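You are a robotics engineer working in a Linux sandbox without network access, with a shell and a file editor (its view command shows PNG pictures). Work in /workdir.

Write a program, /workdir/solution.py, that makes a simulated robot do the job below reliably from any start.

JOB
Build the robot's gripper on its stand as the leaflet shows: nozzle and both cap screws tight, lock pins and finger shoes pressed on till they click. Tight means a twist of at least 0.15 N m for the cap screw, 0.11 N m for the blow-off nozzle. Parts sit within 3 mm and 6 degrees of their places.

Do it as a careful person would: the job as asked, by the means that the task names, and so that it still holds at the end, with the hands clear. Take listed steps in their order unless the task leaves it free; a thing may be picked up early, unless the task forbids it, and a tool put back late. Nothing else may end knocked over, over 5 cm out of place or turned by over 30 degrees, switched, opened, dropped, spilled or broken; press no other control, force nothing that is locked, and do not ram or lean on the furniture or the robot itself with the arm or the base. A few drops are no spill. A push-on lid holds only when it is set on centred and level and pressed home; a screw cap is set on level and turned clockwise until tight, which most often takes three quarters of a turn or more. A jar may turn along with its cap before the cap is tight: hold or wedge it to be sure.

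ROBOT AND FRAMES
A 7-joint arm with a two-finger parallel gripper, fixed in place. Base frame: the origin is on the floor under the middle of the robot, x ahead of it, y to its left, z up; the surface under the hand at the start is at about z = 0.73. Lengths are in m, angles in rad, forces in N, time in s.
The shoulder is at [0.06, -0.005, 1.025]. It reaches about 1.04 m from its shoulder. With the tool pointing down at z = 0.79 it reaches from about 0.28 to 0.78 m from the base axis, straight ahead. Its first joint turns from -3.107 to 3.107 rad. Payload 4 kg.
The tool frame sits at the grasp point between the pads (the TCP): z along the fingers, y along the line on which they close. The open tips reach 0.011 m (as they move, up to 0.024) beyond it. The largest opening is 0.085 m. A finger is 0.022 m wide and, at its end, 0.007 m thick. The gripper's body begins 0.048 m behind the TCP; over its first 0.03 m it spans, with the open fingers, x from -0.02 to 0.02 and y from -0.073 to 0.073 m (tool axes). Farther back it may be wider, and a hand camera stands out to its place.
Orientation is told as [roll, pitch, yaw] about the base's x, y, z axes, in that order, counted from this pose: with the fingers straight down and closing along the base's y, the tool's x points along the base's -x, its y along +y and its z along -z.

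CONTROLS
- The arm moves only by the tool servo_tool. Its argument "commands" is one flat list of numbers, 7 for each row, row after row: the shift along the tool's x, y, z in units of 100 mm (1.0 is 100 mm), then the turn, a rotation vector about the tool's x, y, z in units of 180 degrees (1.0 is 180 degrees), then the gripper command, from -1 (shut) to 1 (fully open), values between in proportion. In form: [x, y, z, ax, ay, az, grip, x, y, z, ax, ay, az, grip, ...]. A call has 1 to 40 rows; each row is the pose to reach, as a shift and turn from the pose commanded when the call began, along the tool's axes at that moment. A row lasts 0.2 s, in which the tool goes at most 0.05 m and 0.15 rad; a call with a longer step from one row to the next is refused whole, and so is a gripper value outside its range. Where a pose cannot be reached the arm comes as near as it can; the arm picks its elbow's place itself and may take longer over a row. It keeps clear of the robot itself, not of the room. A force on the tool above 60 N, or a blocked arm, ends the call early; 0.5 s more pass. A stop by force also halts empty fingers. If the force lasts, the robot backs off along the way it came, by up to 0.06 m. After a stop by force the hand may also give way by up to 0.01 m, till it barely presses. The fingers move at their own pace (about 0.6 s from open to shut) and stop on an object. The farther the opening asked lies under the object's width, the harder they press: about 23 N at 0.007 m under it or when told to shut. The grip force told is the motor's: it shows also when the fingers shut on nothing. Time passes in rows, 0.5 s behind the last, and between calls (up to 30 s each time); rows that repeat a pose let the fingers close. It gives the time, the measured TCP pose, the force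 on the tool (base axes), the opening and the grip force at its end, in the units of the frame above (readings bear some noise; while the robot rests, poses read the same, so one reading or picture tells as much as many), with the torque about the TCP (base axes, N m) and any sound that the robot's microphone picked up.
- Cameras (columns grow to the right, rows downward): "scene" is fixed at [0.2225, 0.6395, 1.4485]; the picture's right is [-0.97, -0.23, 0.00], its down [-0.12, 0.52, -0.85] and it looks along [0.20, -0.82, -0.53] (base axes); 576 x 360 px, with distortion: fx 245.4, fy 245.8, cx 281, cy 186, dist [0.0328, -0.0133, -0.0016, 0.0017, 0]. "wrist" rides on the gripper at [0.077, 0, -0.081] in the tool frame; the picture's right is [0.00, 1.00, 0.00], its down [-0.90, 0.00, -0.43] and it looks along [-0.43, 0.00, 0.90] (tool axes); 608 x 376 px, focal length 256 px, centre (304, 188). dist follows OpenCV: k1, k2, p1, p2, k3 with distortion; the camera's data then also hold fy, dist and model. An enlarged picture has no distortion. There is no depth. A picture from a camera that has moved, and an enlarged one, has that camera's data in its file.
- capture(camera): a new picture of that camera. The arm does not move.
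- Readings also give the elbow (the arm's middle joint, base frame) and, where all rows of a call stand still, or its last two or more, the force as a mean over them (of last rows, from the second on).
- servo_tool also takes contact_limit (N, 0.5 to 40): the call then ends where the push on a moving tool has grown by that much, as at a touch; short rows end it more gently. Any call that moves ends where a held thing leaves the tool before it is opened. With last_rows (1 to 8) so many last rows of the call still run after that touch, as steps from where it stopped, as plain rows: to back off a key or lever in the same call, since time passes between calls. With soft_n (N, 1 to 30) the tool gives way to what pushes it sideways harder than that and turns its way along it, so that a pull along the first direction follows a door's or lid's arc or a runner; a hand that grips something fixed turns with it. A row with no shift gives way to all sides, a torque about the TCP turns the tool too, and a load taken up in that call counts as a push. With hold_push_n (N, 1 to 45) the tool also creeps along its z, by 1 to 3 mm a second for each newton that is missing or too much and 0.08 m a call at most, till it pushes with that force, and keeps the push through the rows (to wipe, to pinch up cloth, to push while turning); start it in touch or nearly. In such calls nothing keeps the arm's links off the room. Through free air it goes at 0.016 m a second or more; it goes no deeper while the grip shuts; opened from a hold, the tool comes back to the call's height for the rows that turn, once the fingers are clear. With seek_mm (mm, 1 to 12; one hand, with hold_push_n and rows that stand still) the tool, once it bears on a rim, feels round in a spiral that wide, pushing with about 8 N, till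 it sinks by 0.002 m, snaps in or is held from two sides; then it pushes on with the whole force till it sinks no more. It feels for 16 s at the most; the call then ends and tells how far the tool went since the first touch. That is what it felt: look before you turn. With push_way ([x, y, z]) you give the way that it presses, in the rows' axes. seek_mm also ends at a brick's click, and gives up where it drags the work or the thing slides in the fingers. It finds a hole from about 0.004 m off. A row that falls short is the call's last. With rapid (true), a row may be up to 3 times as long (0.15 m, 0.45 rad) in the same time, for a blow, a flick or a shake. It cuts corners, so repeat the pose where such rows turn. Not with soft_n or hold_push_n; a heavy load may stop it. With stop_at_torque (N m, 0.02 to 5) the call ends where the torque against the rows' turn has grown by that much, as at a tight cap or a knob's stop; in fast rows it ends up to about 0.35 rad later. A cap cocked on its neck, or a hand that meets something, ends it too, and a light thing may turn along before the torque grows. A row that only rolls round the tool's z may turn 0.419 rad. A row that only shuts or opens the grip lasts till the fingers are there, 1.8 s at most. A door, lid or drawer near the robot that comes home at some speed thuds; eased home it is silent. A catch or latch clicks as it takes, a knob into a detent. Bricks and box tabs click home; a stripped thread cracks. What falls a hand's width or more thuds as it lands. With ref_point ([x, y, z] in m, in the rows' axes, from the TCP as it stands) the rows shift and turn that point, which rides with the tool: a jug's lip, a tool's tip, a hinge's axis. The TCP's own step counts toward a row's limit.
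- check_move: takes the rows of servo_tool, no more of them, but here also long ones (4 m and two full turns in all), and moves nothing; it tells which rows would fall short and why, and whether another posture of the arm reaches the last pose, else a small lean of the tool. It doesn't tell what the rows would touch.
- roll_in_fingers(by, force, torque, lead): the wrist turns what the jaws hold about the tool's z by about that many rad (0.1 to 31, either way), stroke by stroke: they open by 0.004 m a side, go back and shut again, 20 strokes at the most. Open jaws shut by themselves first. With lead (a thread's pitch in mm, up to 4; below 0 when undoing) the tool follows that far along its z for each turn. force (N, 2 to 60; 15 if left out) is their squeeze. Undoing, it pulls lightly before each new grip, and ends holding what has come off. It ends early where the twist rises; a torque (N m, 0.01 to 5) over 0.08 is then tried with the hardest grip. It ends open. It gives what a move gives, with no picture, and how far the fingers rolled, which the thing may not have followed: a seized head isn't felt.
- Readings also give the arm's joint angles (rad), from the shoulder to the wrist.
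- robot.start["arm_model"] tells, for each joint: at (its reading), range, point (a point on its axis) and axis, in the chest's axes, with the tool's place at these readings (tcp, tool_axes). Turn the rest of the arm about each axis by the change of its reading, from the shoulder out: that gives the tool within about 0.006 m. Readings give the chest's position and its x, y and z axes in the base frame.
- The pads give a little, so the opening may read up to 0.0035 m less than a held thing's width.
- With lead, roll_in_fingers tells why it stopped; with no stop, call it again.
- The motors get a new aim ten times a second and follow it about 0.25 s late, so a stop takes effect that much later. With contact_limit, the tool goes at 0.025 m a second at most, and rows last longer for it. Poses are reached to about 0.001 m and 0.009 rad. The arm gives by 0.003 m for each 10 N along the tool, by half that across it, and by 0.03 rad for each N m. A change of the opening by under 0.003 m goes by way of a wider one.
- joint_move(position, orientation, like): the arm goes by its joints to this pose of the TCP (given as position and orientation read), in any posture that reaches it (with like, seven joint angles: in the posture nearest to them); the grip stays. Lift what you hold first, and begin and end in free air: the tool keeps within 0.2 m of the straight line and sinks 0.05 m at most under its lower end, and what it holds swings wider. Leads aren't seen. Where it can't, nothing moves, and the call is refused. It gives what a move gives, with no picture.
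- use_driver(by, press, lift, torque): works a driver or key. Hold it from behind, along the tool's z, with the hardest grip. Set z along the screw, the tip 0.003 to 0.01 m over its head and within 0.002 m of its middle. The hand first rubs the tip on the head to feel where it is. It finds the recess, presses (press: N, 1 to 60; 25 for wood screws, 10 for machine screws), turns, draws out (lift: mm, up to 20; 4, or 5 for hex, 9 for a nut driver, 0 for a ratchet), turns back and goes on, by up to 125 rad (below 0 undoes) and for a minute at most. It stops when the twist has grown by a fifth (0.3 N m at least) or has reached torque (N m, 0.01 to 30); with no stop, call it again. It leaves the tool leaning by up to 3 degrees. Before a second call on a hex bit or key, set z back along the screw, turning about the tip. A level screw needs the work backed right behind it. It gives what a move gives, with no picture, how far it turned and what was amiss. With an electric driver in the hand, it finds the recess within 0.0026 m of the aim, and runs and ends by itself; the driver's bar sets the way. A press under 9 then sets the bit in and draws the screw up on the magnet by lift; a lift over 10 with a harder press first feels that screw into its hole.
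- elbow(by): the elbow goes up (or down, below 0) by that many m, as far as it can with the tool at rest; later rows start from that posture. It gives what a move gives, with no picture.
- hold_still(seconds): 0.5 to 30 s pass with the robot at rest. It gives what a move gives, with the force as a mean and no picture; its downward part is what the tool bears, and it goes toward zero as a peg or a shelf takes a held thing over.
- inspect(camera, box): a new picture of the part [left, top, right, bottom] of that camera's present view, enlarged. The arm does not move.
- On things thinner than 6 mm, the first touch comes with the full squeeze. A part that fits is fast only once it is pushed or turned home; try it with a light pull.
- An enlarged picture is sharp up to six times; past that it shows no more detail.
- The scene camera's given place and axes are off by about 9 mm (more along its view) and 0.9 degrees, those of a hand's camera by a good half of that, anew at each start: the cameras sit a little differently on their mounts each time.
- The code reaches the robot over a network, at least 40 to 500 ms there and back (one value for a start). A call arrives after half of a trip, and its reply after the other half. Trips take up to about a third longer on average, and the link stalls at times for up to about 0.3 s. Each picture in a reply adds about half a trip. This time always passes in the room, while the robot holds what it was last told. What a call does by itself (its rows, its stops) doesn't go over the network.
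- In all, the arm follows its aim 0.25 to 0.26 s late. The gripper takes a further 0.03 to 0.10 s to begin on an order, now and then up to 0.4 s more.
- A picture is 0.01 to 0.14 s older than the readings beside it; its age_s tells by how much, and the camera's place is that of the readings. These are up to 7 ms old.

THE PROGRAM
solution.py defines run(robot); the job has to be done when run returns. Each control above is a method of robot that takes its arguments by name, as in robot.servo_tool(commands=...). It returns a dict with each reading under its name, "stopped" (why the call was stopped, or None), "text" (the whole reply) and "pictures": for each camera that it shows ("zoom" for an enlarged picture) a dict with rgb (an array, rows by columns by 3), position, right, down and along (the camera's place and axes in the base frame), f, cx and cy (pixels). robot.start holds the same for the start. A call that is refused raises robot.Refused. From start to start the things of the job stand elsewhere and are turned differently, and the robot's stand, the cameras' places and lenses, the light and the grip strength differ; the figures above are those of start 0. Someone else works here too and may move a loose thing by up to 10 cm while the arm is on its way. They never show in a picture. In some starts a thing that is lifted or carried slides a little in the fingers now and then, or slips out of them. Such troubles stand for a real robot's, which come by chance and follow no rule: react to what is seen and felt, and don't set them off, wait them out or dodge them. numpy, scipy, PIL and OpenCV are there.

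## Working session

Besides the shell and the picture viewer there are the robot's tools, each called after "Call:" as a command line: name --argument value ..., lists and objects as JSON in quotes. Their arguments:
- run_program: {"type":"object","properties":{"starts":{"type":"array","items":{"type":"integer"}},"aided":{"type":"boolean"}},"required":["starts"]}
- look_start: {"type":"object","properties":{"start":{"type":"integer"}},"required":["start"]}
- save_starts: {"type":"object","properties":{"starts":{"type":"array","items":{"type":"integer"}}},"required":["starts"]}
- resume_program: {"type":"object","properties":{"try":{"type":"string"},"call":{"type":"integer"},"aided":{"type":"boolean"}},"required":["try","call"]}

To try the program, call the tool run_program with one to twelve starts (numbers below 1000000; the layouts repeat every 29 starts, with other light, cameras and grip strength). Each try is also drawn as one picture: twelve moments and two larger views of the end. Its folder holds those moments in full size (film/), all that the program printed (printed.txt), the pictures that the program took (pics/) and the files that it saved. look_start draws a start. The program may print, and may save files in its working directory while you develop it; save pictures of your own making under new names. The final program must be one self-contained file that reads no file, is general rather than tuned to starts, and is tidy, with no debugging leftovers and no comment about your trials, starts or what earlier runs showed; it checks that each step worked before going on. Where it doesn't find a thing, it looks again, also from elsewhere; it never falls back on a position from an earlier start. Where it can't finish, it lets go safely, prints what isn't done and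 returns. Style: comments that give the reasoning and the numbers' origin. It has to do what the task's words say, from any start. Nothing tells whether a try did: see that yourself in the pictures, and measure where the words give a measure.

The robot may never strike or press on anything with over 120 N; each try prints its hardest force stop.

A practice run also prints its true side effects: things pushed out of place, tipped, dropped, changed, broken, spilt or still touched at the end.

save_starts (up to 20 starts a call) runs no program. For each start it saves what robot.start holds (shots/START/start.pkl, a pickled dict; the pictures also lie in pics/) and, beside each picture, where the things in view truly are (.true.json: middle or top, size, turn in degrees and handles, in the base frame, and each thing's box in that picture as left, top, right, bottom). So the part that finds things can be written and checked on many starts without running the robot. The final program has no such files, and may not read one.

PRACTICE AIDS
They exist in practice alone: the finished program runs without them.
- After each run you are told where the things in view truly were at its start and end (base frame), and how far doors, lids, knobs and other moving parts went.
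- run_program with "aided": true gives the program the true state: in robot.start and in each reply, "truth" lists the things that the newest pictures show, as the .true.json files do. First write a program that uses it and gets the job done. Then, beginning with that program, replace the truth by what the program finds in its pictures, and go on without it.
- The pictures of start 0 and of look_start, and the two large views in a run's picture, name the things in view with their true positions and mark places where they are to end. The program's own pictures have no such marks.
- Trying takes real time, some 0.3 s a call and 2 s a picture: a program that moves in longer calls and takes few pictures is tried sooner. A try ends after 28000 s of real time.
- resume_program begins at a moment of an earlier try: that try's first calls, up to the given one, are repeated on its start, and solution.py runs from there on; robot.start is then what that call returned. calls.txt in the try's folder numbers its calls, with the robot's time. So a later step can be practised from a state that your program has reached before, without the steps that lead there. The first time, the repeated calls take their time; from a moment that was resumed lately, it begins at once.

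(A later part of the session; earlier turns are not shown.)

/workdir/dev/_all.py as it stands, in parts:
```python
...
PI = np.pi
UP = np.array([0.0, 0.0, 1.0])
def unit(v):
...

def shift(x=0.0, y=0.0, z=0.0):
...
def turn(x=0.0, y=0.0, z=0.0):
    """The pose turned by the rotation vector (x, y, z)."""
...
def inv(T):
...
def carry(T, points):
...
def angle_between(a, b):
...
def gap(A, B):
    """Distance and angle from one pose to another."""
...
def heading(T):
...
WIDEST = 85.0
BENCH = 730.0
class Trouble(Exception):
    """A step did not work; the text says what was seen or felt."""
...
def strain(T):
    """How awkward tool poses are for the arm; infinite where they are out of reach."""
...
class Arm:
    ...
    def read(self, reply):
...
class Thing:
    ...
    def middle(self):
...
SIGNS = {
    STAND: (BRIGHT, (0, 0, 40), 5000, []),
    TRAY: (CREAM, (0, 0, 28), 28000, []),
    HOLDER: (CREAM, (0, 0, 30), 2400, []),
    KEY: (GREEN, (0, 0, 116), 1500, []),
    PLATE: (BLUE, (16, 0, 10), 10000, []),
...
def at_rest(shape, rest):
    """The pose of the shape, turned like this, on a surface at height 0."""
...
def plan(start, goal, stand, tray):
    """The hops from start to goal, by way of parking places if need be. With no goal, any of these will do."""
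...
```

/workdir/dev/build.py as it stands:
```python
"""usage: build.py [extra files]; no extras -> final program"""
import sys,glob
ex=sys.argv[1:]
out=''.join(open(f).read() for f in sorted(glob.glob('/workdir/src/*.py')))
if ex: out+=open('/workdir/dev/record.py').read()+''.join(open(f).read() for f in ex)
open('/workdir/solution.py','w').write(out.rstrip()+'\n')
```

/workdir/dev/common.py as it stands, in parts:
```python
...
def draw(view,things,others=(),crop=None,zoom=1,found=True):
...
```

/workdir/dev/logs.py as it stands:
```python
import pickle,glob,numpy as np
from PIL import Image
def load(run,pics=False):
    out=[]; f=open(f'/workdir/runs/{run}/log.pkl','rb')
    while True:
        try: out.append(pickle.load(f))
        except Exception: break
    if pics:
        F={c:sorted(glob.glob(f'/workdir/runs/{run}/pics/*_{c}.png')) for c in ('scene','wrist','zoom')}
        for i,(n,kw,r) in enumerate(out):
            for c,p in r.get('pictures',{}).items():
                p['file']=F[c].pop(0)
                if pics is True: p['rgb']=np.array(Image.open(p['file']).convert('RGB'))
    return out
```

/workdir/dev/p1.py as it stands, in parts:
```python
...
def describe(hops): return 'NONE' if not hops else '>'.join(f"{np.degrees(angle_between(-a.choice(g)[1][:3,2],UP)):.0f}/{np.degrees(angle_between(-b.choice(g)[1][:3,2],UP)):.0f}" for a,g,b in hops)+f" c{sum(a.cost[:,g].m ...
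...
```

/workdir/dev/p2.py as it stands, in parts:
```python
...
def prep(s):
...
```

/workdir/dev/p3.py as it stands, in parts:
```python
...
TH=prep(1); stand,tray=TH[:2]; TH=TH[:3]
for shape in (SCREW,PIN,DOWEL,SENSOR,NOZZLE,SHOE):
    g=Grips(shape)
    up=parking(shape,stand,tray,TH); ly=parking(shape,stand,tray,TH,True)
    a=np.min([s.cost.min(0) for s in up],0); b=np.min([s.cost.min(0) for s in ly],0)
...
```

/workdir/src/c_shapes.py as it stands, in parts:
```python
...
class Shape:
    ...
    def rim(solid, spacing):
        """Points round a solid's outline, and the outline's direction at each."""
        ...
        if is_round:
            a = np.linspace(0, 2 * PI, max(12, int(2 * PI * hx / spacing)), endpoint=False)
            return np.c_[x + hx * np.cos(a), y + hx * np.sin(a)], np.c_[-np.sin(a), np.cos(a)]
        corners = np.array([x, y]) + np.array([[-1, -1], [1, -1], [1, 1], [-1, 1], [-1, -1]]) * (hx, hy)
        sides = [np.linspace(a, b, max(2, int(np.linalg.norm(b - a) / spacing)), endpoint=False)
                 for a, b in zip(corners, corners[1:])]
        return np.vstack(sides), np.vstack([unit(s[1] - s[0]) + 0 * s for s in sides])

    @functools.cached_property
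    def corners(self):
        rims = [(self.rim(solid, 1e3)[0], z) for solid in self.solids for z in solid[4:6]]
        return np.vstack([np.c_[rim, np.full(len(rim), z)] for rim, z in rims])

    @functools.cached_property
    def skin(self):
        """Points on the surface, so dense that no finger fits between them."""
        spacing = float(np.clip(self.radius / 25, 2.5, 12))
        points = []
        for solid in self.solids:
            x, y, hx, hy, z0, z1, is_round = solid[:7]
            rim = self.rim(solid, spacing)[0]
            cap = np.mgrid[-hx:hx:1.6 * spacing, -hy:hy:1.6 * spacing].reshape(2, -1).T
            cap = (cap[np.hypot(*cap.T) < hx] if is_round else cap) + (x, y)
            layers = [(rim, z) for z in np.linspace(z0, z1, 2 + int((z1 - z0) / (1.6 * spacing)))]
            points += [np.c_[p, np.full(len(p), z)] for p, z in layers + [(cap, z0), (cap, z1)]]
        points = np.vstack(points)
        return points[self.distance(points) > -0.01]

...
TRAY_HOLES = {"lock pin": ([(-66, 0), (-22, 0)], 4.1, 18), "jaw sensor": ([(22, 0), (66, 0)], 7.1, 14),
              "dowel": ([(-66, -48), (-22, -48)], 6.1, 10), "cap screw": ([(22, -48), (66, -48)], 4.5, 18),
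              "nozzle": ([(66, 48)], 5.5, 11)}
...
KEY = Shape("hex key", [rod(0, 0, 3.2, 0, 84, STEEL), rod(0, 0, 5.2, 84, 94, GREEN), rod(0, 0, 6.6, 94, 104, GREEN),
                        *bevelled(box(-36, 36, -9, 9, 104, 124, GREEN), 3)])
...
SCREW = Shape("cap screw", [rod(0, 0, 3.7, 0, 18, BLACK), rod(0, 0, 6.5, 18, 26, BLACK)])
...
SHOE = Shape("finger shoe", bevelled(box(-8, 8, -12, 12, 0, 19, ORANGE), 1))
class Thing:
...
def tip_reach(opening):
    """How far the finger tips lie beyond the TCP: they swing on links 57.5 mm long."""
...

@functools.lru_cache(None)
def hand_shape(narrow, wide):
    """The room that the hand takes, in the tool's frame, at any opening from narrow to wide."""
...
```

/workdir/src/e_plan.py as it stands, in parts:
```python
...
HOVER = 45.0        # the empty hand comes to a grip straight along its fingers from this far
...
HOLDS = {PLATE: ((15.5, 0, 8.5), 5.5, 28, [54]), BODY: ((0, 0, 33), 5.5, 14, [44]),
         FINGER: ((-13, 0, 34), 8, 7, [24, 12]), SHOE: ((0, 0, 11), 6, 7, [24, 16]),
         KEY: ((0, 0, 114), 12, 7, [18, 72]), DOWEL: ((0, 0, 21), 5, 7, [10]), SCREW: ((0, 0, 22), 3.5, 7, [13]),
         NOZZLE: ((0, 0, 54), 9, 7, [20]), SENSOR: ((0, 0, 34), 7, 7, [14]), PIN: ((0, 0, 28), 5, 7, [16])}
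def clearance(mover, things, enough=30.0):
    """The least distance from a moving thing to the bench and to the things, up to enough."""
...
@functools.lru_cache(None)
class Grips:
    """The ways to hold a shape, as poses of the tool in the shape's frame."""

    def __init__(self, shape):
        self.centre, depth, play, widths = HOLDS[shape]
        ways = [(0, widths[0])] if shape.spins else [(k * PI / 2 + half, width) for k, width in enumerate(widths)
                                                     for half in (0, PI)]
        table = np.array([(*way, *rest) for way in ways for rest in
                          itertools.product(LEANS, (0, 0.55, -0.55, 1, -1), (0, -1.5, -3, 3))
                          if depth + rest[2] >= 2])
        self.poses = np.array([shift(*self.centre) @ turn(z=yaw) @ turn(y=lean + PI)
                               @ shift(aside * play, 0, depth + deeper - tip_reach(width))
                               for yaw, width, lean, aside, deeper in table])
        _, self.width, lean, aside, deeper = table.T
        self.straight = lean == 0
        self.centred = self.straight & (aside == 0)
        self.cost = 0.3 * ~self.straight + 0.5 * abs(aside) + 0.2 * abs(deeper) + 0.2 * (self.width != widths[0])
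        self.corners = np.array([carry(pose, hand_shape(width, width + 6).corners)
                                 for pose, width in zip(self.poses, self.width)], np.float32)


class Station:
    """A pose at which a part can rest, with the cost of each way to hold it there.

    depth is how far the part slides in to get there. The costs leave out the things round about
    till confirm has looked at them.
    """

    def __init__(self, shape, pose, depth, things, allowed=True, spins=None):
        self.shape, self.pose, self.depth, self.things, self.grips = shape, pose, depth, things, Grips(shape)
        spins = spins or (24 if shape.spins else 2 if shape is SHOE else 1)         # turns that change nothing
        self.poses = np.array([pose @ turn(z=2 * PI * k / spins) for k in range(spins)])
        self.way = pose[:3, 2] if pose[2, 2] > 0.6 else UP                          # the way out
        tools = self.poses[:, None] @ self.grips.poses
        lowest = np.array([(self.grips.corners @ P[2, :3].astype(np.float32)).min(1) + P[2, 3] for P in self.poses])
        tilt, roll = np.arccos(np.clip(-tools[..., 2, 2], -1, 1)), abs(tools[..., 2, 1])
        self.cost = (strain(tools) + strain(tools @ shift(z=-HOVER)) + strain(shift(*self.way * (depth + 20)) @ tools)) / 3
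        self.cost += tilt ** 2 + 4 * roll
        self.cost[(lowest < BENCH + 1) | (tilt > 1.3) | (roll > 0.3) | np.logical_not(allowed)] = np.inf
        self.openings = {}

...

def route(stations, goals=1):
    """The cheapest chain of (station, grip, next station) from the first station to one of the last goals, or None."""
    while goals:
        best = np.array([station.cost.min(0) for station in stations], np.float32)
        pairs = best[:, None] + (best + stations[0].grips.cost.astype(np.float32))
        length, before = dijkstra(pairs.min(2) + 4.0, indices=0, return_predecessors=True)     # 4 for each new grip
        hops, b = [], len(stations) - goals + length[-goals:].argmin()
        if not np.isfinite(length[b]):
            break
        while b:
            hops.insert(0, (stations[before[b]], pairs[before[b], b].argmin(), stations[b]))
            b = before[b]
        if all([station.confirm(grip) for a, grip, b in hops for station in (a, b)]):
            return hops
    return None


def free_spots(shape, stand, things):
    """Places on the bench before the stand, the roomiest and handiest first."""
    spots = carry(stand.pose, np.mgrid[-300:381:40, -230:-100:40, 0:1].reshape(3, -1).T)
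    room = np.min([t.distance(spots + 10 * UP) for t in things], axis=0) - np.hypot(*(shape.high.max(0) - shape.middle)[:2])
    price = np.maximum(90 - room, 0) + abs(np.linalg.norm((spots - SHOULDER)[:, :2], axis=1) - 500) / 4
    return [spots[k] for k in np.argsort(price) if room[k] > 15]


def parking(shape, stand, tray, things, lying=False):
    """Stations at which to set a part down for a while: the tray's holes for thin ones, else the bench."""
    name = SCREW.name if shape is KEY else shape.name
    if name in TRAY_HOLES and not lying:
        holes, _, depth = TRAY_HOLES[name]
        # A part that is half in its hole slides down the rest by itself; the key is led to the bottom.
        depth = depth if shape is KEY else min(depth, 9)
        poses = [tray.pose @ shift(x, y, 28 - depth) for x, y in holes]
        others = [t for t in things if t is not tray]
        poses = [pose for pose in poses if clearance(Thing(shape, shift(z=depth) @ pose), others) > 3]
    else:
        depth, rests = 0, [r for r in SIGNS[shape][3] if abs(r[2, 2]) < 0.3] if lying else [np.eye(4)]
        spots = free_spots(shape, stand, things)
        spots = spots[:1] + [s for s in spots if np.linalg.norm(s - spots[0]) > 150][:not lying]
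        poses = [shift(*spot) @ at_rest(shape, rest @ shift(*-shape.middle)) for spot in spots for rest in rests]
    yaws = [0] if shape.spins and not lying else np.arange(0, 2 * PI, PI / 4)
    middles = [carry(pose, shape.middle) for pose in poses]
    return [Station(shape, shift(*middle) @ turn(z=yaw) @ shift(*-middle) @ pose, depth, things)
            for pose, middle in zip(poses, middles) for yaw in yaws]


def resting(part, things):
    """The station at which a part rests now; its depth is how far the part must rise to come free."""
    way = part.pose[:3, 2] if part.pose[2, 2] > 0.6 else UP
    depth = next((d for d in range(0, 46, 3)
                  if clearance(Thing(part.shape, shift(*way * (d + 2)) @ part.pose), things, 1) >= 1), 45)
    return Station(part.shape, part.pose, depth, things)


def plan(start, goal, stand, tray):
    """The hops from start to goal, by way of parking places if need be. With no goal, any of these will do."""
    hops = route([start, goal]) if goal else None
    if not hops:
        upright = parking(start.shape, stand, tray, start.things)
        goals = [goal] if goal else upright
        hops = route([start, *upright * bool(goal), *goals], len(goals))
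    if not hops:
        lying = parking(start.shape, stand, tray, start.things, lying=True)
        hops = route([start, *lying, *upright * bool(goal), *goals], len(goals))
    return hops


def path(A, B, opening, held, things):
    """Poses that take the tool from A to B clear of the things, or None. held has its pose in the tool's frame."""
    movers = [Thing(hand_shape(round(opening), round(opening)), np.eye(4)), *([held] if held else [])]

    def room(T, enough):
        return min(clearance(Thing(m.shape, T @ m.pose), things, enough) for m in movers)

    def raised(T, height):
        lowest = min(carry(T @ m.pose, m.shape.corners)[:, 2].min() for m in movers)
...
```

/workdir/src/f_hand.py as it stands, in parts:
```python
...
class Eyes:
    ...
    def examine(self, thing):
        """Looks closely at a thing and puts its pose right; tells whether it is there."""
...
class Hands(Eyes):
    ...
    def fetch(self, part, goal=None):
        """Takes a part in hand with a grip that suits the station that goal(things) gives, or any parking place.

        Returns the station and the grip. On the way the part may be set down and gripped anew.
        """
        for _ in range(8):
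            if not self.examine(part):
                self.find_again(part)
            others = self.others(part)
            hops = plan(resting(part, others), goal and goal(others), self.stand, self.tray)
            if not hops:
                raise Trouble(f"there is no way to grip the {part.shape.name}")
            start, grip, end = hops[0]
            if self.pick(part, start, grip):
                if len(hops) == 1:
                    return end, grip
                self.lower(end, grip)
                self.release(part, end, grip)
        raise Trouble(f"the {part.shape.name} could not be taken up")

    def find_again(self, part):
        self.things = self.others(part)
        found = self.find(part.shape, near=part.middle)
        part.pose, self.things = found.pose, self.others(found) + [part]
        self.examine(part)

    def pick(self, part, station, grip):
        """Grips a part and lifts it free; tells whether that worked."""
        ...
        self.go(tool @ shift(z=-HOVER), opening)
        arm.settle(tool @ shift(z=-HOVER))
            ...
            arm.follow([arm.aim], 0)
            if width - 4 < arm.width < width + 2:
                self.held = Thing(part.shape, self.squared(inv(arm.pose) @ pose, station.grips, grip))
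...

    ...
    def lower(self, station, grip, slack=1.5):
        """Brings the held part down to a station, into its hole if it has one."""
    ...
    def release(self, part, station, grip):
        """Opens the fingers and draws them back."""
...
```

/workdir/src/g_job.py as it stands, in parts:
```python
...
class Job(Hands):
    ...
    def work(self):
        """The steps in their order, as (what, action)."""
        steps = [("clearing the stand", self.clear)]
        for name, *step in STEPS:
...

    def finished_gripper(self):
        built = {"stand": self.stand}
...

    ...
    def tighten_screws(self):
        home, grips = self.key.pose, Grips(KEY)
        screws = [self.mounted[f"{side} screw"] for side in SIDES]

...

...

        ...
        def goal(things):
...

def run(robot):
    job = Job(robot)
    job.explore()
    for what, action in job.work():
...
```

```bash
cd /workdir; python3 - <<'E'
p='src/c_shapes.py'; s=open(p).read()
old=s[s.index("    @functools.cached_property\n    def skin(self):"):s.index("        points = []\n        for solid in self.solids:\n            x, y, hx, hy, z0, z1, is_round = solid[:7]\n            rim = self.rim(solid, spacing)[0]")]
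new='''    @functools.cached_property
    def skin(self):
        """Points on the surface, so dense that no finger fits between them."""
        return self.surface(float(np.clip(self.radius / 25, 2.5, 12)))

    def surface(self, spacing):
'''
s=s.replace(old,new); open(p,'w').write(s)

p='src/e_plan.py'; s=open(p).read()
old=s[s.index("@functools.lru_cache(None)\nclass Grips"):s.index("def route(stations")]
new='''class Grips:
    """Ways to hold a shape round a centre: the tool's poses in the shape's frame, the widths and the costs."""

    def __init__(self, centre, poses, width, cost):
        self.centre, self.poses, self.width, self.cost = (np.array(x) for x in (centre, poses, width, cost))
        self.straight = self.poses[:, 2, 2] < -0.999
        self.centred = self.straight & (abs(self.poses[:, :2, 3] - self.centre[:2]).max(1) < 0.1)
        self.corners = np.array([carry(pose, hand_shape(width, width + 6).corners)
                                 for pose, width in zip(self.poses, self.width)], np.float32)


@functools.lru_cache(None)
def usual_grips(shape):
    centre, depth, play, widths = HOLDS[shape]
    ways = [(0, widths[0])] if shape.spins else [(k * PI / 2 + half, width) for k, width in enumerate(widths)
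                                                 for half in (0, PI)]
    return Grips(centre, *zip(*[
        (shift(*centre) @ turn(z=yaw) @ turn(y=lean + PI) @ shift(aside * play, 0, depth + deeper - tip_reach(width)),
         width, 0.3 * (lean != 0) + 0.5 * abs(aside) + 0.2 * abs(deeper) + 0.2 * (width != widths[0]))
        for yaw, width in ways for lean in LEANS for aside in (0, 0.55, -0.55, 1, -1) for deeper in (0, -1.5, -3, 3)
        if depth + deeper >= 2]))


def room_to_grip(tool, width, opening, things):
    """The least room, up to 4 mm, that the hand has as it comes to a grip and shuts."""
    room = 4.0
    for back in (0, 14, 30, HOVER):
        if room > 0:
            room = clearance(Thing(hand_shape(width, opening), tool @ shift(z=-back)), things, room)
    return room


class Station:
    """A pose at which a part can rest, with the cost of each way to hold it there.

    depth is how far the part slides in to get there. The costs leave out the things round about
    till confirm has looked at them.
    """

    def __init__(self, shape, pose, depth, things, allowed=True, spins=None, grips=None):
        self.shape, self.pose, self.depth, self.things, self.grips = shape, pose, depth, things, grips or usual_grips(shape)
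        spins = spins or (24 if shape.spins else 2 if shape is SHOE else 1)         # turns that change nothing
        self.poses = np.array([pose @ turn(z=2 * PI * k / spins) for k in range(spins)])
        self.way = pose[:3, 2] if pose[2, 2] > 0.6 else UP                          # the way out
        tools = self.poses[:, None] @ self.grips.poses
        lowest = np.array([(self.grips.corners @ P[2, :3].astype(np.float32)).min(1) + P[2, 3] for P in self.poses])
        tilt, roll = np.arccos(np.clip(-tools[..., 2, 2], -1, 1)), abs(tools[..., 2, 1])
        self.cost = (strain(tools) + strain(tools @ shift(z=-HOVER)) + strain(shift(*self.way * (depth + 20)) @ tools)) / 3
        self.cost += tilt ** 2 + 4 * roll
        self.cost[(lowest < BENCH + 0.5) | (tilt > 1.3) | (roll > 0.3) | np.logical_not(allowed)] = np.inf
        self.openings, self.unsettled = {}, np.ones(self.cost.shape, bool)

    def choice(self, grip):
        """The part's and the tool's pose, and the opening to come and go with."""
        spin = self.cost[:, grip].argmin()
        return self.poses[spin], self.poses[spin] @ self.grips.poses[grip], self.openings.get((spin, grip))

    def confirm(self, grip):
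        """Settles the cost of a grip among the things; tells whether it was settled before."""
        width, settled = self.grips.width[grip], True
        while np.isfinite(self.cost[:, grip].min()) and self.choice(grip)[2] is None:
            settled, spin, (pose, tool, _) = False, self.cost[:, grip].argmin(), self.choice(grip)
            prices = [(np.inf, width)]
            if clearance(Thing(hand_shape(width + 1, width + 12), tool), [Thing(self.shape, pose)]) > 0.2:
                # Wide open fingers forgive a poor aim, narrow ones fit into tight places.
                for opening, price in ((width + 12, 0.0), (width + 6, 0.4)):
                    if min(prices)[0] > 0.4:
                        room = room_to_grip(tool, width, opening, self.things)
                        prices.append((price + 0.3 * (4 - room) if room >= 0.5 else np.inf, opening))
            price, self.openings[spin, grip] = min(prices)
            self.cost[spin, grip] += price
            self.unsettled[spin, grip] = False
            if len(self.openings) > 2500:           # so many blocked grips leave little hope for the others
                self.cost[self.unsettled] = np.inf
        return settled


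'''
s=s.replace(old,new)
s=s.replace("min(depth, 9)","min(depth, 6)")
s=s.replace('''def parking(shape, stand, tray, things, lying=False):''','''def on_the_bench(shape, rest, spots, things, **options):
    """Stations at these spots for a shape that rests like this, turned all ways."""
    rest = at_rest(shape, rest @ shift(*-shape.middle))
    yaws = [0] if shape.spins and rest[2, 2] > 0.99 and not options else np.arange(0, 2 * PI, PI / 4)
    return [Station(shape, shift(*spot) @ turn(z=yaw) @ rest, 0, things, **options) for spot in spots for yaw in yaws]


def parking(shape, stand, tray, things):''')
old=s[s.index("    name = SCREW.name if shape is KEY else shape.name"):s.index("def resting(part")]
new='''    name = SCREW.name if shape is KEY else shape.name
    if name not in TRAY_HOLES:
        return on_the_bench(shape, np.eye(4), free_spots(shape, stand, things), things)
    holes, _, depth = TRAY_HOLES[name]
    # A part that has entered its hole slides down the rest by itself; the key is led to the bottom.
    depth = depth if shape is KEY else 6
    poses = [tray.pose @ shift(x, y, 28 - depth) @ turn(z=yaw) for x, y in holes
             for yaw in np.arange(0, 2 * PI, PI / 4 if shape is KEY else 2 * PI)]
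    return [Station(shape, pose, depth, things) for pose in poses
            if clearance(Thing(shape, shift(z=depth) @ pose), [t for t in things if t is not tray]) > 3]


'''
s=s.replace(old,new)
s=s.replace('''    """Places on the bench before the stand, the roomiest and handiest first."""''','''    """The two roomiest and handiest places on the bench before the stand."""''')
s=s.replace('''    return [spots[k] for k in np.argsort(price) if room[k] > 15]''','''    spots = [spots[k] for k in np.argsort(price) if room[k] > 15]
    return spots[:1] + [spot for spot in spots if np.linalg.norm(spot - spots[0]) > 150][:1]''')
s=s.replace('''        lying = parking(start.shape, stand, tray, start.things, lying=True)
''','''        spots = free_spots(start.shape, stand, start.things)[:1]
        lying = [station for rest in SIGNS[start.shape][3] if abs(rest[2, 2]) < 0.3
                 for station in on_the_bench(start.shape, rest, spots, start.things)]
''')
s=s.replace('''def path(A, B, opening''','''def pinch(part, things, seed):
    """For a part that no usual grip gets at: a station with any grip that lifts it, or None.

    Grips are drawn at random and the best of them are varied. They may use a pad's corner alone,
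    or come askew, for the shutting fingers turn a loose part square.
    """
    shape, random = part.shape, np.random.default_rng(seed)
    skin = shape.surface(max(0.7, shape.radius / 40))

    def under_pads(tips, border):
        local = carry(inv(tips), skin)
        inside = np.minimum(11 - abs(local[:, 0]), -local[:, 2])
        return local[inside > -border], inside[inside > -border]

    def judge(numbers, to_beat):
        yaw, lean, roll, x, z, play = numbers
        tips = inv(part.pose) @ shift(*part.middle) @ turn(z=yaw) @ turn(y=PI + lean) @ turn(x=roll) @ shift(x, 0, z)
        across = tips[:3, 1]
        normal = unit(across * ((1, 1, 0) if shape.spins and abs(across[2]) < 0.7 else abs(across) == abs(across).max()))
        askew, points = angle_between(across, normal), under_pads(tips, 1)[0]
        if askew > 0.65 or abs(roll) > 0.3 or not len(points):
            return np.inf, None
        low, high = points.min(0), points.max(0)
        centre, opening = carry(tips, (low + high) / 2), round(high[1] - low[1] + 2 * play)
        tips = tips @ shift(y=(low[1] + high[1]) / 2)
        square = shift(*centre) @ turn(*unit(np.cross(across, normal)) * askew) @ shift(*-centre) @ tips
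        points, inside = under_pads(square, 0)
        if not len(points) or opening > WIDEST:
            return np.inf, None
        y = points[:, 1]
        width, ends = round(np.ptp(y)), (y > y.max() - 0.1, y < y.min() + 0.1)
        grip = square @ shift(0, (y.max() + y.min()) / 2, -tip_reach(width))
        tool = part.pose @ tips @ shift(z=-tip_reach(width))
        # Each margin guards against an aim that is off by a millimetre or so.
        margins = [min(inside[end].max() for end in ends) - 2.5, play - 1]
        lever = np.linalg.norm((carry(part.pose, centre) - part.middle)[:2])
        cost = (strain(np.array([tool, tool @ shift(z=-HOVER), shift(z=HOVER) @ tool])).mean() + 0.3 * lean ** 2
                + 2 * askew + lever / 40 + 3 * np.exp(-np.array(margins)).sum())
        if cost >= to_beat or clearance(Thing(hand_shape(opening, opening), tool), [part]) < 1:
            return np.inf, None
        margins.append(room_to_grip(tool, width, opening, things))
        return cost + 3 * np.exp(-margins[-1]), (min(margins), tool, grip, centre, width, opening)

    spread = np.array([PI, 1.2, 0.2, 11 + shape.radius / 3, shape.radius / 2 + 6, 2])
    draws = spread * random.uniform(-1, 1, (3000, 6)) + (0, 0, 0, 0, 0, 3.5)
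    results = []
    for cost, numbers in sorted(((judge(n, 20)[0], n) for n in draws), key=lambda draw: draw[0])[:12]:
        for share in np.geomspace(0.15, 0.01, 200):
            trial = numbers + share * spread * random.normal(size=6) * (0.5, 1, 3, 1, 1, 2) * (random.random(6) < 0.5)
            cost, numbers = min((cost, numbers), (judge(trial, cost)[0], trial), key=lambda draw: draw[0])
        results.append(judge(numbers, np.inf))
    results = [result for result in results if result[1] and result[1][0] > 0.3]
    if not results:
        return None
    _, tool, grip, centre, width, opening = min(results, key=lambda result: result[0])[1]
    station = Station(shape, tool @ inv(grip), resting(part, things).depth, things, spins=1,
                      grips=Grips(centre, [grip], [width], [0.0]))
    station.cost[:], station.openings, station.way = 0.0, {(0, 0): opening}, UP
    return station


def rescue(part, things, stand, seed):
    """The hop that takes a part from a tight or far place to a free one, resting as it does now; or None."""
    start = pinch(part, things, seed)
    if not start:
        return None
    rest = shift(*-part.pose[:3, 3]) @ part.pose
    ends = on_the_bench(part.shape, rest, free_spots(part.shape, stand, things), things, spins=1, grips=start.grips)
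    return route([start, *ends], len(ends))


def path(A, B, opening''')
open(p,'w').write(s)
for p in ('src/g_job.py','dev/p1.py','dev/p3.py'):
    s=open(p).read(); s=s.replace('Grips(shape)','usual_grips(shape)').replace('Grips(KEY)','usual_grips(KEY)'); open(p,'w').write(s)
E
cat > dev/p4.py <<'E'
from p2 import *
for a in sys.argv[1:]:
    s,name,k=a.split(':'); TH=prep(int(s)); t=[t for t in TH if t.shape.name.split()[-1]==name][int(k)]; o=[x for x in TH if x is not t]
    t0=time.time(); h=rescue(t,o,TH[0],0)
    if h:
        st=h[0][0]; pose,tool,op=st.choice(0); w=st.grips.width[0]
        print(a,describe(h),'askew %.0f'%np.degrees(gap(pose,t.pose)[1]),'width',w,'open',op,'room %.1f'%room_to_grip(tool,w,op,o),'centre in tips',(carry(inv(st.grips.poses[0]),st.grips.centre)-(0,0,tip_reach(w))).round(1),'%.0fs'%(time.time()-t0))
    else: print(a,'NONE',pinch(t,o,0),'%.0fs'%(time.time()-t0))
E
(OMP_NUM_THREADS=1 python3 dev/p4.py 0:screw:0 5:screw:0 6:screw:1 7:screw:0 9:pin:0 10:shoe:1 16:finger:1 21:dowel:1 > /tmp/pa.txt 2>&1 &) ; OMP_NUM_THREADS=1 python3 dev/p4.py 21:finger:1 22:sensor:1 24:finger:0 24:finger:1 25:screw:0 28:screw:1 28:body:0; sleep 5; cat /tmp/pa.txt
```

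```text
21:finger:1 57/57 c1.6 askew 12 width 24 open 37 room 4.0 centre in tips [ 0.3 -1.5 -7.2] 23s
22:sensor:1 7/7 c0.3 askew 0 width 43 open 56 room 4.0 centre in tips [-5.   0.  -4.7] 27s
24:finger:0 NONE <common.Station object at 0x7f3620d8b390> 45s
24:finger:1 37/37 c1.0 askew 0 width 24 open 35 room 4.0 centre in tips [ -3.1   0.  -13.4] 21s
25:screw:0 NONE None 34s
28:screw:1 NONE <common.Station object at 0x7f3620d8b890> 45s
28:body:0 13/2 c0.0 askew 14 width 44 open 83 room 4.0 centre in tips [-0.  11.8 -5.9] 27s
0:screw:0 NONE <common.Station object at 0x7f00762ee670> 37s
5:screw:0 33/30 c0.8 askew 13 width 13 open 29 room 1.5 centre in tips [-6.8 -0.8 -3.3] 22s
6:screw:1 14/5 c0.0 askew 13 width 13 open 25 room 0.7 centre in tips [-3.5 -0.3 -2.6] 23s
7:screw:0 0/7 c1.5 askew 33 width 13 open 34 room 2.2 centre in tips [ 0.9  1.6 -5.3] 20s
9:pin:0 0/0 c0.0 askew 0 width 35 open 55 room 4.0 centre in tips [-1.6  0.  -5.5] 21s
10:shoe:1 17/17 c0.1 askew 0 width 16 open 30 room 4.0 centre in tips [-0.  -0.  -6.4] 30s
16:finger:1 35/35 c1.1 askew 4 width 24 open 38 room 3.7 centre in tips [-0.  -0.  -4.8] 27s
21:dowel:1 0/0 c0.0 askew 0 width 10 open 21 room 1.2 centre in tips [-3.1 -0.  -4.6] 26s/workdir/dev/_all.py:437: RuntimeWarning: invalid value encountered in sqrt
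  return np.sqrt(57.5 ** 2 - (opening / 2 - 5.7) ** 2) - 33.0
```

```bash
cd /workdir; python3 - <<'E'
p='src/e_plan.py'; s=open(p).read()
s=s.replace("        if not len(points) or opening > WIDEST:\n","        if not len(points) or max(opening, np.ptp(points[:, 1])) > WIDEST:\n")
s=s.replace("(3000, 6)","(2000, 6)").replace("key=lambda draw: draw[0])[:12]","key=lambda draw: draw[0])[:8]").replace("0.01, 200)","0.01, 160)")
old=s[s.index("    start = pinch(part, things, seed)\n"):s.index("def path(A, B")]
new='''    start = pinch(part, things, seed)
    for pose in (part.pose, start.pose) if start else ():
        ends = on_the_bench(part.shape, shift(*-pose[:3, 3]) @ pose, free_spots(part.shape, stand, things), things,
                            spins=1, grips=start.grips)
        if hops := route([start, *ends], len(ends)):
            return hops
    return None


'''
s=s.replace(old,new)
open(p,'w').write(s)
E
(OMP_NUM_THREADS=1 python3 dev/p4.py 0:screw:0 5:screw:0 6:screw:1 21:dowel:1 > /tmp/pa.txt 2>&1 &) ; OMP_NUM_THREADS=1 python3 dev/p4.py 24:finger:0 28:screw:1 7:screw:0; sleep 15; cat /tmp/pa.txt;  OMP_NUM_THREADS=1 python3 dev/p3.py 2>&1 | sed 's/np.float64//g; s/[()]//g' | grep -v lying | cut -c1-60
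```

```text
24:finger:0 36/36 c0.9 askew 0 width 16 open 37 room 4.0 centre in tips [ 2.3 -2.  -3.3] 13s
28:screw:1 6/6 c0.1 askew 37 width 26 open 36 room 3.1 centre in tips [-5.3  0.6 -4.3] 13s
7:screw:0 0/7 c1.9 askew 35 width 13 open 33 room 2.0 centre in tips [-0.2 -1.1 -5.3] 10s
Traceback most recent call last:
  File "/workdir/dev/p3.py", line 5, in <module>
    up=parkingshape,stand,tray,TH; ly=parkingshape,stand,tra
                                        ~~~~~~~^^^^^^^^^^^^^
TypeError: parking takes 4 positional arguments but 5 were g
```

```bash
cd /workdir; sleep 10; cat /tmp/pa.txt; sed -i 's/ly=parking(shape,stand,tray,TH,True)/ly=[st for r in SIGNS[shape][3] if abs(r[2,2])<.3 for st in on_the_bench(shape,r,free_spots(shape,stand,TH)[:1],TH)]/' dev/p3.py;  OMP_NUM_THREADS=1 python3 dev/p3.py 2>&1 | sed 's/np.float64//g; s/[()]//g' | grep -v lying | cut -c1-60
```

```text
0:screw:0 10/10 c0.3 askew 27 width 26 open 37 room 3.1 centre in tips [-5.   1.1 -4.8] 11s
5:screw:0 NONE None 24s
6:screw:1 12/0 c0.0 askew 12 width 13 open 25 room 0.7 centre in tips [-3.6 -0.2 -2.4] 12s
21:dowel:1 1/0 c0.0 askew 1 width 10 open 21 room 1.2 centre in tips [-3.1 -0.  -4. ] 15s
cap screw upright [-65.0, -58.0, -52.0, -45.0, -38.0, -30.0,
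     45.0 [ 3.9  0.  21. ] 1.16 0.38 1.45 1.39
     -45.0 [-3.8  0.  21. ] 0.63 0.93 0.92 1.93
     -52.0 [-3.8  0.  21. ] 0.83 0.73 1.38 1.58
     -52.0 [ 0.   0.  22.5] 0.83 0.74 0.83 1.72
lock pin upright [-65.0, -58.0, -52.0, -45.0, -38.0, -30.0, 
     45.0 [ 7.   0.  19.5] 1.06 0.63 1.06 1.34
     52.0 [ 7.   0.  19.5] 1.28 0.45 1.28 1.17
     52.0 [ 3.9  0.  21. ] 1.28 0.45 1.28 1.4
     58.0 [ 7.   0.  19.5] 1.51 0.32 1.51 1.03
dowel upright [-58.0, -52.0, -45.0, -38.0, -30.0, -22.0, -15
     45.0 [ 7.   0.  22.5] 1.11 0.63 2.05 1.6
     52.0 [ 7.   0.  22.5] 1.33 0.45 inf 1.36
     -52.0 [-7.   0.  22.5] 0.84 1.03 inf 1.94
     58.0 [ 7.   0.  22.5] 1.55 0.31 inf 1.16
jaw sensor upright [-65.0, -58.0, -52.0, -45.0, -38.0, -30.0
     45.0 [ 7.  0. 19.] 1.11 0.71 1.11 1.58
     52.0 [ 7.  0. 19.] 1.32 0.53 1.32 1.44
     -30.0 [-7.   0.  17.5] 0.35 1.85 0.35 2.75
     58.0 [ 7.  0. 19.] 1.55 0.39 1.55 1.3
nozzle upright [-72.0, -65.0, -58.0, -52.0, -45.0, -38.0, -3
     45.0 [ 7.   0.  15.3] 1.07 0.63 1.07 1.59
     -45.0 [-7.   0.  15.3] 0.68 1.24 0.68 2.2
     45.0 [ 7.   0.  16.8] 1.07 0.63 1.07 1.27
     -38.0 [-7.   0.  15.3] 0.55 1.46 0.55 2.27
finger shoe upright [-65.0, -58.0, -52.0, -45.0, -38.0, -30.
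     0.0 [ 0. -0. 20.] 0.45 1.46 1.44 2.5
     -0.0 [ 0. -0. 20.] 0.45 1.46 1.44 2.5
     -0.0 [-0.   0.  21.5] 0.62 1.24 1.49 1.81
     0.0 [-0.   0.  21.5] 0.62 1.24 1.49 1.81
```

```bash
cd /workdir; python3 - <<'E'
p='src/f_hand.py'; s=open(p).read()
old=s[s.index("        for _ in range(8):\n            if not self.examine(part):"):s.index("    def find_again")]
new='''        for attempt in range(10):
            if not self.examine(part):
                self.find_again(part)
            others = self.others(part)
            hops = plan(resting(part, others), goal and goal(others), self.stand, self.tray)
            last = hops and len(hops) == 1
            hops = hops or rescue(part, others, self.stand, attempt)
            if hops and self.pick(part, *hops[0][:2]):
                _, grip, end = hops[0]
                if last:
                    return end, grip
                self.lower(end, grip)
                self.release(part, end, grip)
        raise Trouble(f"the {part.shape.name} could not be taken up")

'''
s=s.replace(old,new)
s=s.replace("if width - 4 < arm.width < width + 2:","if width - 4 < arm.width < opening - 2:")
open(p,'w').write(s)
E
cat > dev/t_job.py <<'E'


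# ---- development only: trace of the job
import time, pickle, traceback, os
TS_ = {'plate': (15.5, 0, 7), 'body': (0, -10.5, 26), 'finger': (0, 0, 28), 'pin': (0, 0, 17.5), 'sensor': (0, 0, 21.5), 'dowel': (0, 0, 13),
       'screw': (0, 0, 13), 'nozzle': (0, 0, 41.5), 'shoe': (0, 0, 9.5), 'key': (0, 0, 62)}
SHAPES_ = {v.name: v for v in list(globals().values()) if isinstance(v, Shape)}
OPT = {}
class Pk(pickle.Pickler):
    def persistent_id(s, o):
        if isinstance(o, Shape): return o.name
        if isinstance(o, (View, Recorder)): return '-'
class Un(pickle.Unpickler):
    def persistent_load(s, n): return REC if n == '-' else SHAPES_[n]
    def find_class(s, m, n): return globals()[n] if n in ('Thing', 'Camera', 'Arm') else super().find_class(m, n)
def log(*a):
    TR.write(f"[{REC.n} {REC.t:.0f}s cpu{time.process_time():.0f}] " + ' '.join(str(np.round(x, 1)) if isinstance(x, (float, np.ndarray, np.floating)) else str(x) for x in a) + '\n'); TR.flush()
def vs_truth(t):
    k = t.shape.name.split()[-1]; c = [x for x in REC.truth if x['name'].split()[-1] == k]
    if k not in TS_ or not c: return ''
    m = carry(t.pose, TS_[k]); x = min(c, key=lambda x: np.linalg.norm(np.array(x['centre']) * 1000 - m))
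    dy = (np.degrees(heading(t.pose)) - x['yaw'] + 90) % 180 - 90
    return f"err {np.round(m - np.array(x['centre']) * 1000, 1)} " + ('' if t.shape.spins else f"dyaw {dy:.1f} ") + f"tilt {np.degrees(angle_between(t.pose[:3, 2], UP)):.0f}/{x['tilt']}"
def where(t): return carry(inv(JOB.stand.pose), t.middle).round(0) if hasattr(JOB, 'stand') else t.middle.round(0)
def wrap(owner, name, after, before=None):
    f = owner[name] if isinstance(owner, dict) else getattr(owner, name)
    def g(*a, **k):
        if before: before(*a, **k)
        r = f(*a, **k)
        if after: after(r, *a, **k)
        return r
    if isinstance(owner, dict): owner[name] = g
    else: setattr(owner, name, g)
def hops_text(h):
    return 'NONE' if not h else '>'.join(f"{np.degrees(angle_between(-a.choice(g)[1][:3, 2], UP)):.0f}/{np.degrees(angle_between(-b.choice(g)[1][:3, 2], UP)):.0f} w{a.grips.width[g]} o{a.choice(g)[2]}/{b.choice(g)[2]} c{a.cost[:, g].min():.1f}/{b.cost[:, g].min():.1f} at{(carry(inv(a.grips.poses[g]), a.grips.centre) - (0, 0, tip_reach(a.grips.width[g])))[::2].round()}" for a, g, b in h)
def run(robot):
    global REC, TR, JOB
    REC, TR = Recorder(robot), open('trace.txt', 'w')
    np.set_printoptions(suppress=True)
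    wrap(Eyes, 'measure', lambda r, s, t, *a, **k: log(' measure', t.shape.name, where(t), f'b{t.belief:.2f}', vs_truth(t)))
    wrap(Eyes, 'discover', lambda r, s, sh, *a: log(' discover', sh.name, *[f'{where(t)} b{t.belief:.2f}' for t in r]))
    wrap(globals(), 'plan', lambda r, *a: log(' plan', hops_text(r)))
    wrap(globals(), 'rescue', lambda r, *a: log(' rescue', hops_text(r)))
    wrap(globals(), 'path', lambda r, *a: r is None and log(' path NONE'))
    wrap(Hands, 'pick', lambda r, s, *a: log(' pick', r, 'width', s.arm.width))
    wrap(Hands, 'check_hold', lambda r, s: log(' hold', r, (s.held.pose - s.h0)[:3, 3], f'{np.degrees(gap(s.held.pose, s.h0)[1]):.1f}deg') if s.held else 0, lambda s: setattr(s, 'h0', s.held.pose))
    wrap(Hands, 'lower', lambda r, s, st, g, *a, **k: log(' lowered', (s.arm.pose @ s.held.pose - st.choice(g)[0])[:3, 3], 'F', s.arm.force))
    wrap(Hands, 'push', lambda r, s, *a, **k: log(' push', r, 'z', (s.arm.pose @ s.held.pose)[2, 3] - 730 if s.held else '', 'F', s.arm.force))
    if OPT.get('loose'):
        Job.tighten_screws = Job.tighten_nozzle = lambda s: None
    REC.log = log
    JOB = job = Job(REC) if not OPT.get('state') else Job.__new__(Job)
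    first = 0
    if OPT.get('state'):
        first, job.__dict__ = Un(open(OPT['state'], 'rb')).load(); job.lens = job.lens or dict(rgb=np.zeros((376, 608, 3)), f=256.5, cx=304, cy=188)
    def keep(k):
        d = dict(job.__dict__); d['lens'] = dict(job.lens, rgb=np.zeros((376, 608, 0)))
        Pk(open(f'state{k:02d}_{REC.n}.pkl', 'wb')).dump((k, d))
    steps = job.work()
    def traced(k, what, action):
        def go():
            if hasattr(job, 'stand') and not job.held: keep(k)
            log('==', k, what); action()
        return what, go
    job.work = lambda: [traced(k, *s) for k, s in enumerate(steps) if first <= k <= OPT.get('last', 99)]
    try:
        job.build()
    except Exception:
        log(traceback.format_exc()); print(traceback.format_exc()[-400:])
    log('end'); print(f'{REC.n} calls, cpu {time.process_time():.0f}')
E
cat > dev/record.py <<'E'


# ---- development only: log every call for offline replay
class Recorder:
    def __init__(s, robot):
        import pickle
        s.p = pickle; s.r = robot; s.start = robot.start; s.Refused = robot.Refused; s.f = open('log.pkl', 'wb'); s.n = 0; s.t = 0; s.truth = []; s.log = None
        s.note('start', {}, robot.start)
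    def note(s, name, kw, r):
        q = dict(r); q['pictures'] = {c: {k: v for k, v in p.items() if k != 'rgb'} for c, p in r.get('pictures', {}).items()}
        s.p.dump((name, kw, q), s.f); s.f.flush(); s.last = r; s.t = r.get('time', s.t)
        if q['pictures']: s.truth = r.get('truth', [])
        if s.log and (r.get('stopped') or r.get('sound') or 'refused' in r or name in ('use_driver', 'roll_in_fingers') or 'seek_mm' in kw):
            s.log('   .', name, {k: v for k, v in kw.items() if k not in ('commands', 'push_way')}, '|', r.get('stopped'), '|', r.get('sound'), r.get('refused', ''))
    def __getattr__(s, name):
        def call(**kw):
            s.n += 1
            try: r = getattr(s.r, name)(**kw)
            except s.Refused as e:
                s.note(name, kw, {'refused': str(e)}); raise
            s.note(name, kw, r); return r
        return call
E
python3 - <<'E'
p='/workdir/src/g_job.py'; s=open(p).read()
s=s.replace('''        steps = [("clearing the stand", self.clear)]''','''        steps = [("finding the things", self.explore), ("clearing the stand", self.clear)]''')
s=s.replace('''    def finished_gripper(self):''','''    def build(self):
        for what, action in self.work():
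            action()

    def finished_gripper(self):''')
s=s[:s.index("def run(robot):")]+'''def run(robot):
    Job(robot).build()
'''
open(p,'w').write(s)
E
echo "OPT.update(loose=1)" > dev/o.py; python3 dev/build.py dev/t_job.py dev/o.py; python3 - <<'E'
import sys; sys.path.insert(0,'/workdir/dev')
from logs import load
import glob
r=sorted(glob.glob('/workdir/runs/01[123]*'))[-1].split('/')[-1]; L=load(r); print(r, L[-1][2].keys()); print({k for n,kw,x in L for k in x})
print(L[-1][2]['text'])
E
```

```text
Traceback (most recent call last):
  File "<stdin>", line 4, in <module>
  File "/workdir/dev/logs.py", line 4, in load
    out=[]; f=open(f'/workdir/runs/{run}/log.pkl','rb')
              ~~~~^^^^^^^^^^^^^^^^^^^^^^^^^^^^^^^^^^^^^
FileNotFoundError: [Errno 2] No such file or directory: '/workdir/runs/013_start1/log.pkl'
```

```bash
cd /workdir; python3 - <<'E'
import sys; sys.path.insert(0,'/workdir/dev')
from logs import load
L=load('016_start6'); print({k for n,kw,x in L for k in x})
print([x for n,kw,x in L if n=='servo_tool'][-1]['text'])
E
ls runs
```

```text
{'pictures', 'text', 'chest axes', 'position', 'mean force', 'taken', 'chest position', 'contact_force', '2.46 times; it has an f, cx and cy of its own', 'stopped', '2.38 times; it has an f, cx and cy of its own', 'truth', 'gripper_width', 'joint angles', "joints allow a turn about the tool's z of", '2.63 times; it has an f, cx and cy of its own', '3.00 times; it has an f, cx and cy of its own', 'out of reach, approached as far as the arm can', '2.37 times; it has an f, cx and cy of its own', 'grip_force', 'elbow', '2.48 times; it has an f, cx and cy of its own', 'orientation', 'time', 'arm_model', '3.65 times; it has an f, cx and cy of its own', 'wrist_torque'}
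time: 81.9
position: [0.7385, 0.3682, 1.0476]
orientation: [-0.131, 0.518, 3.082]
contact_force: [-0.7, 0.5, -0.4]
wrist_torque: [-0.03, 0.02, -0.01]
gripper_width: 0.0852
grip_force: 0.0
joint angles: [0.663, 0.826, 0.279, 0.744, -0.047, 1.08, -0.539]
elbow: [0.3091, 0.1869, 1.3067]
joints allow a turn about the tool's z of: [2.793, -3.84]
chest position: [0.0, 0.0002, 1.0247]
chest axes: [[1.0, 0.0, 0.0], [0.0, 1.0, 0.0], [0.0, 0.0, 1.0]]
002_start1
004_start0
005_start0
006_start0
007_start0
008_start0
009_start0
010_start0
011_start1
012_start1
013_start1
014_start13
014_start21
014_start28
014_start9
015_start13
015_start20
015_start21
015_start9
016_start20
016_start21
016_start22
016_start23
016_start24
016_start25
016_start27
016_start28
016_start6
016_start7
016_start8
016_start9
```

```bash
cd /workdir; python3 - <<'E'
p='dev/record.py'; s=open(p).read()
s=s.replace("""        if s.log and (r.get('stopped') or r.get('sound') or""","""        odd = [l for l in r.get('text', '').split('\\n') if name not in ('inspect', 'capture') and l.split(':')[0] not in KNOWN_]
        if s.log and (odd or""")
s=s.replace("""'|', r.get('stopped'), '|', r.get('sound'), r.get('refused', ''))""","""'|', ' | '.join(odd), r.get('refused', ''))""")
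s=s.replace("class Recorder:","""KNOWN_ = {'', 'chest axes', 'position', 'mean force', 'chest position', 'contact_force', 'gripper_width', 'joint angles', "joints allow a turn about the tool's z of", 'grip_force', 'elbow', 'orientation', 'time', 'wrist_torque'}
class Recorder:""")
open(p,'w').write(s)
E
python3 dev/build.py dev/t_job.py dev/o.py; python3 -c "import ast;ast.parse(open('solution.py').read())"
```

```text
(no output)
```

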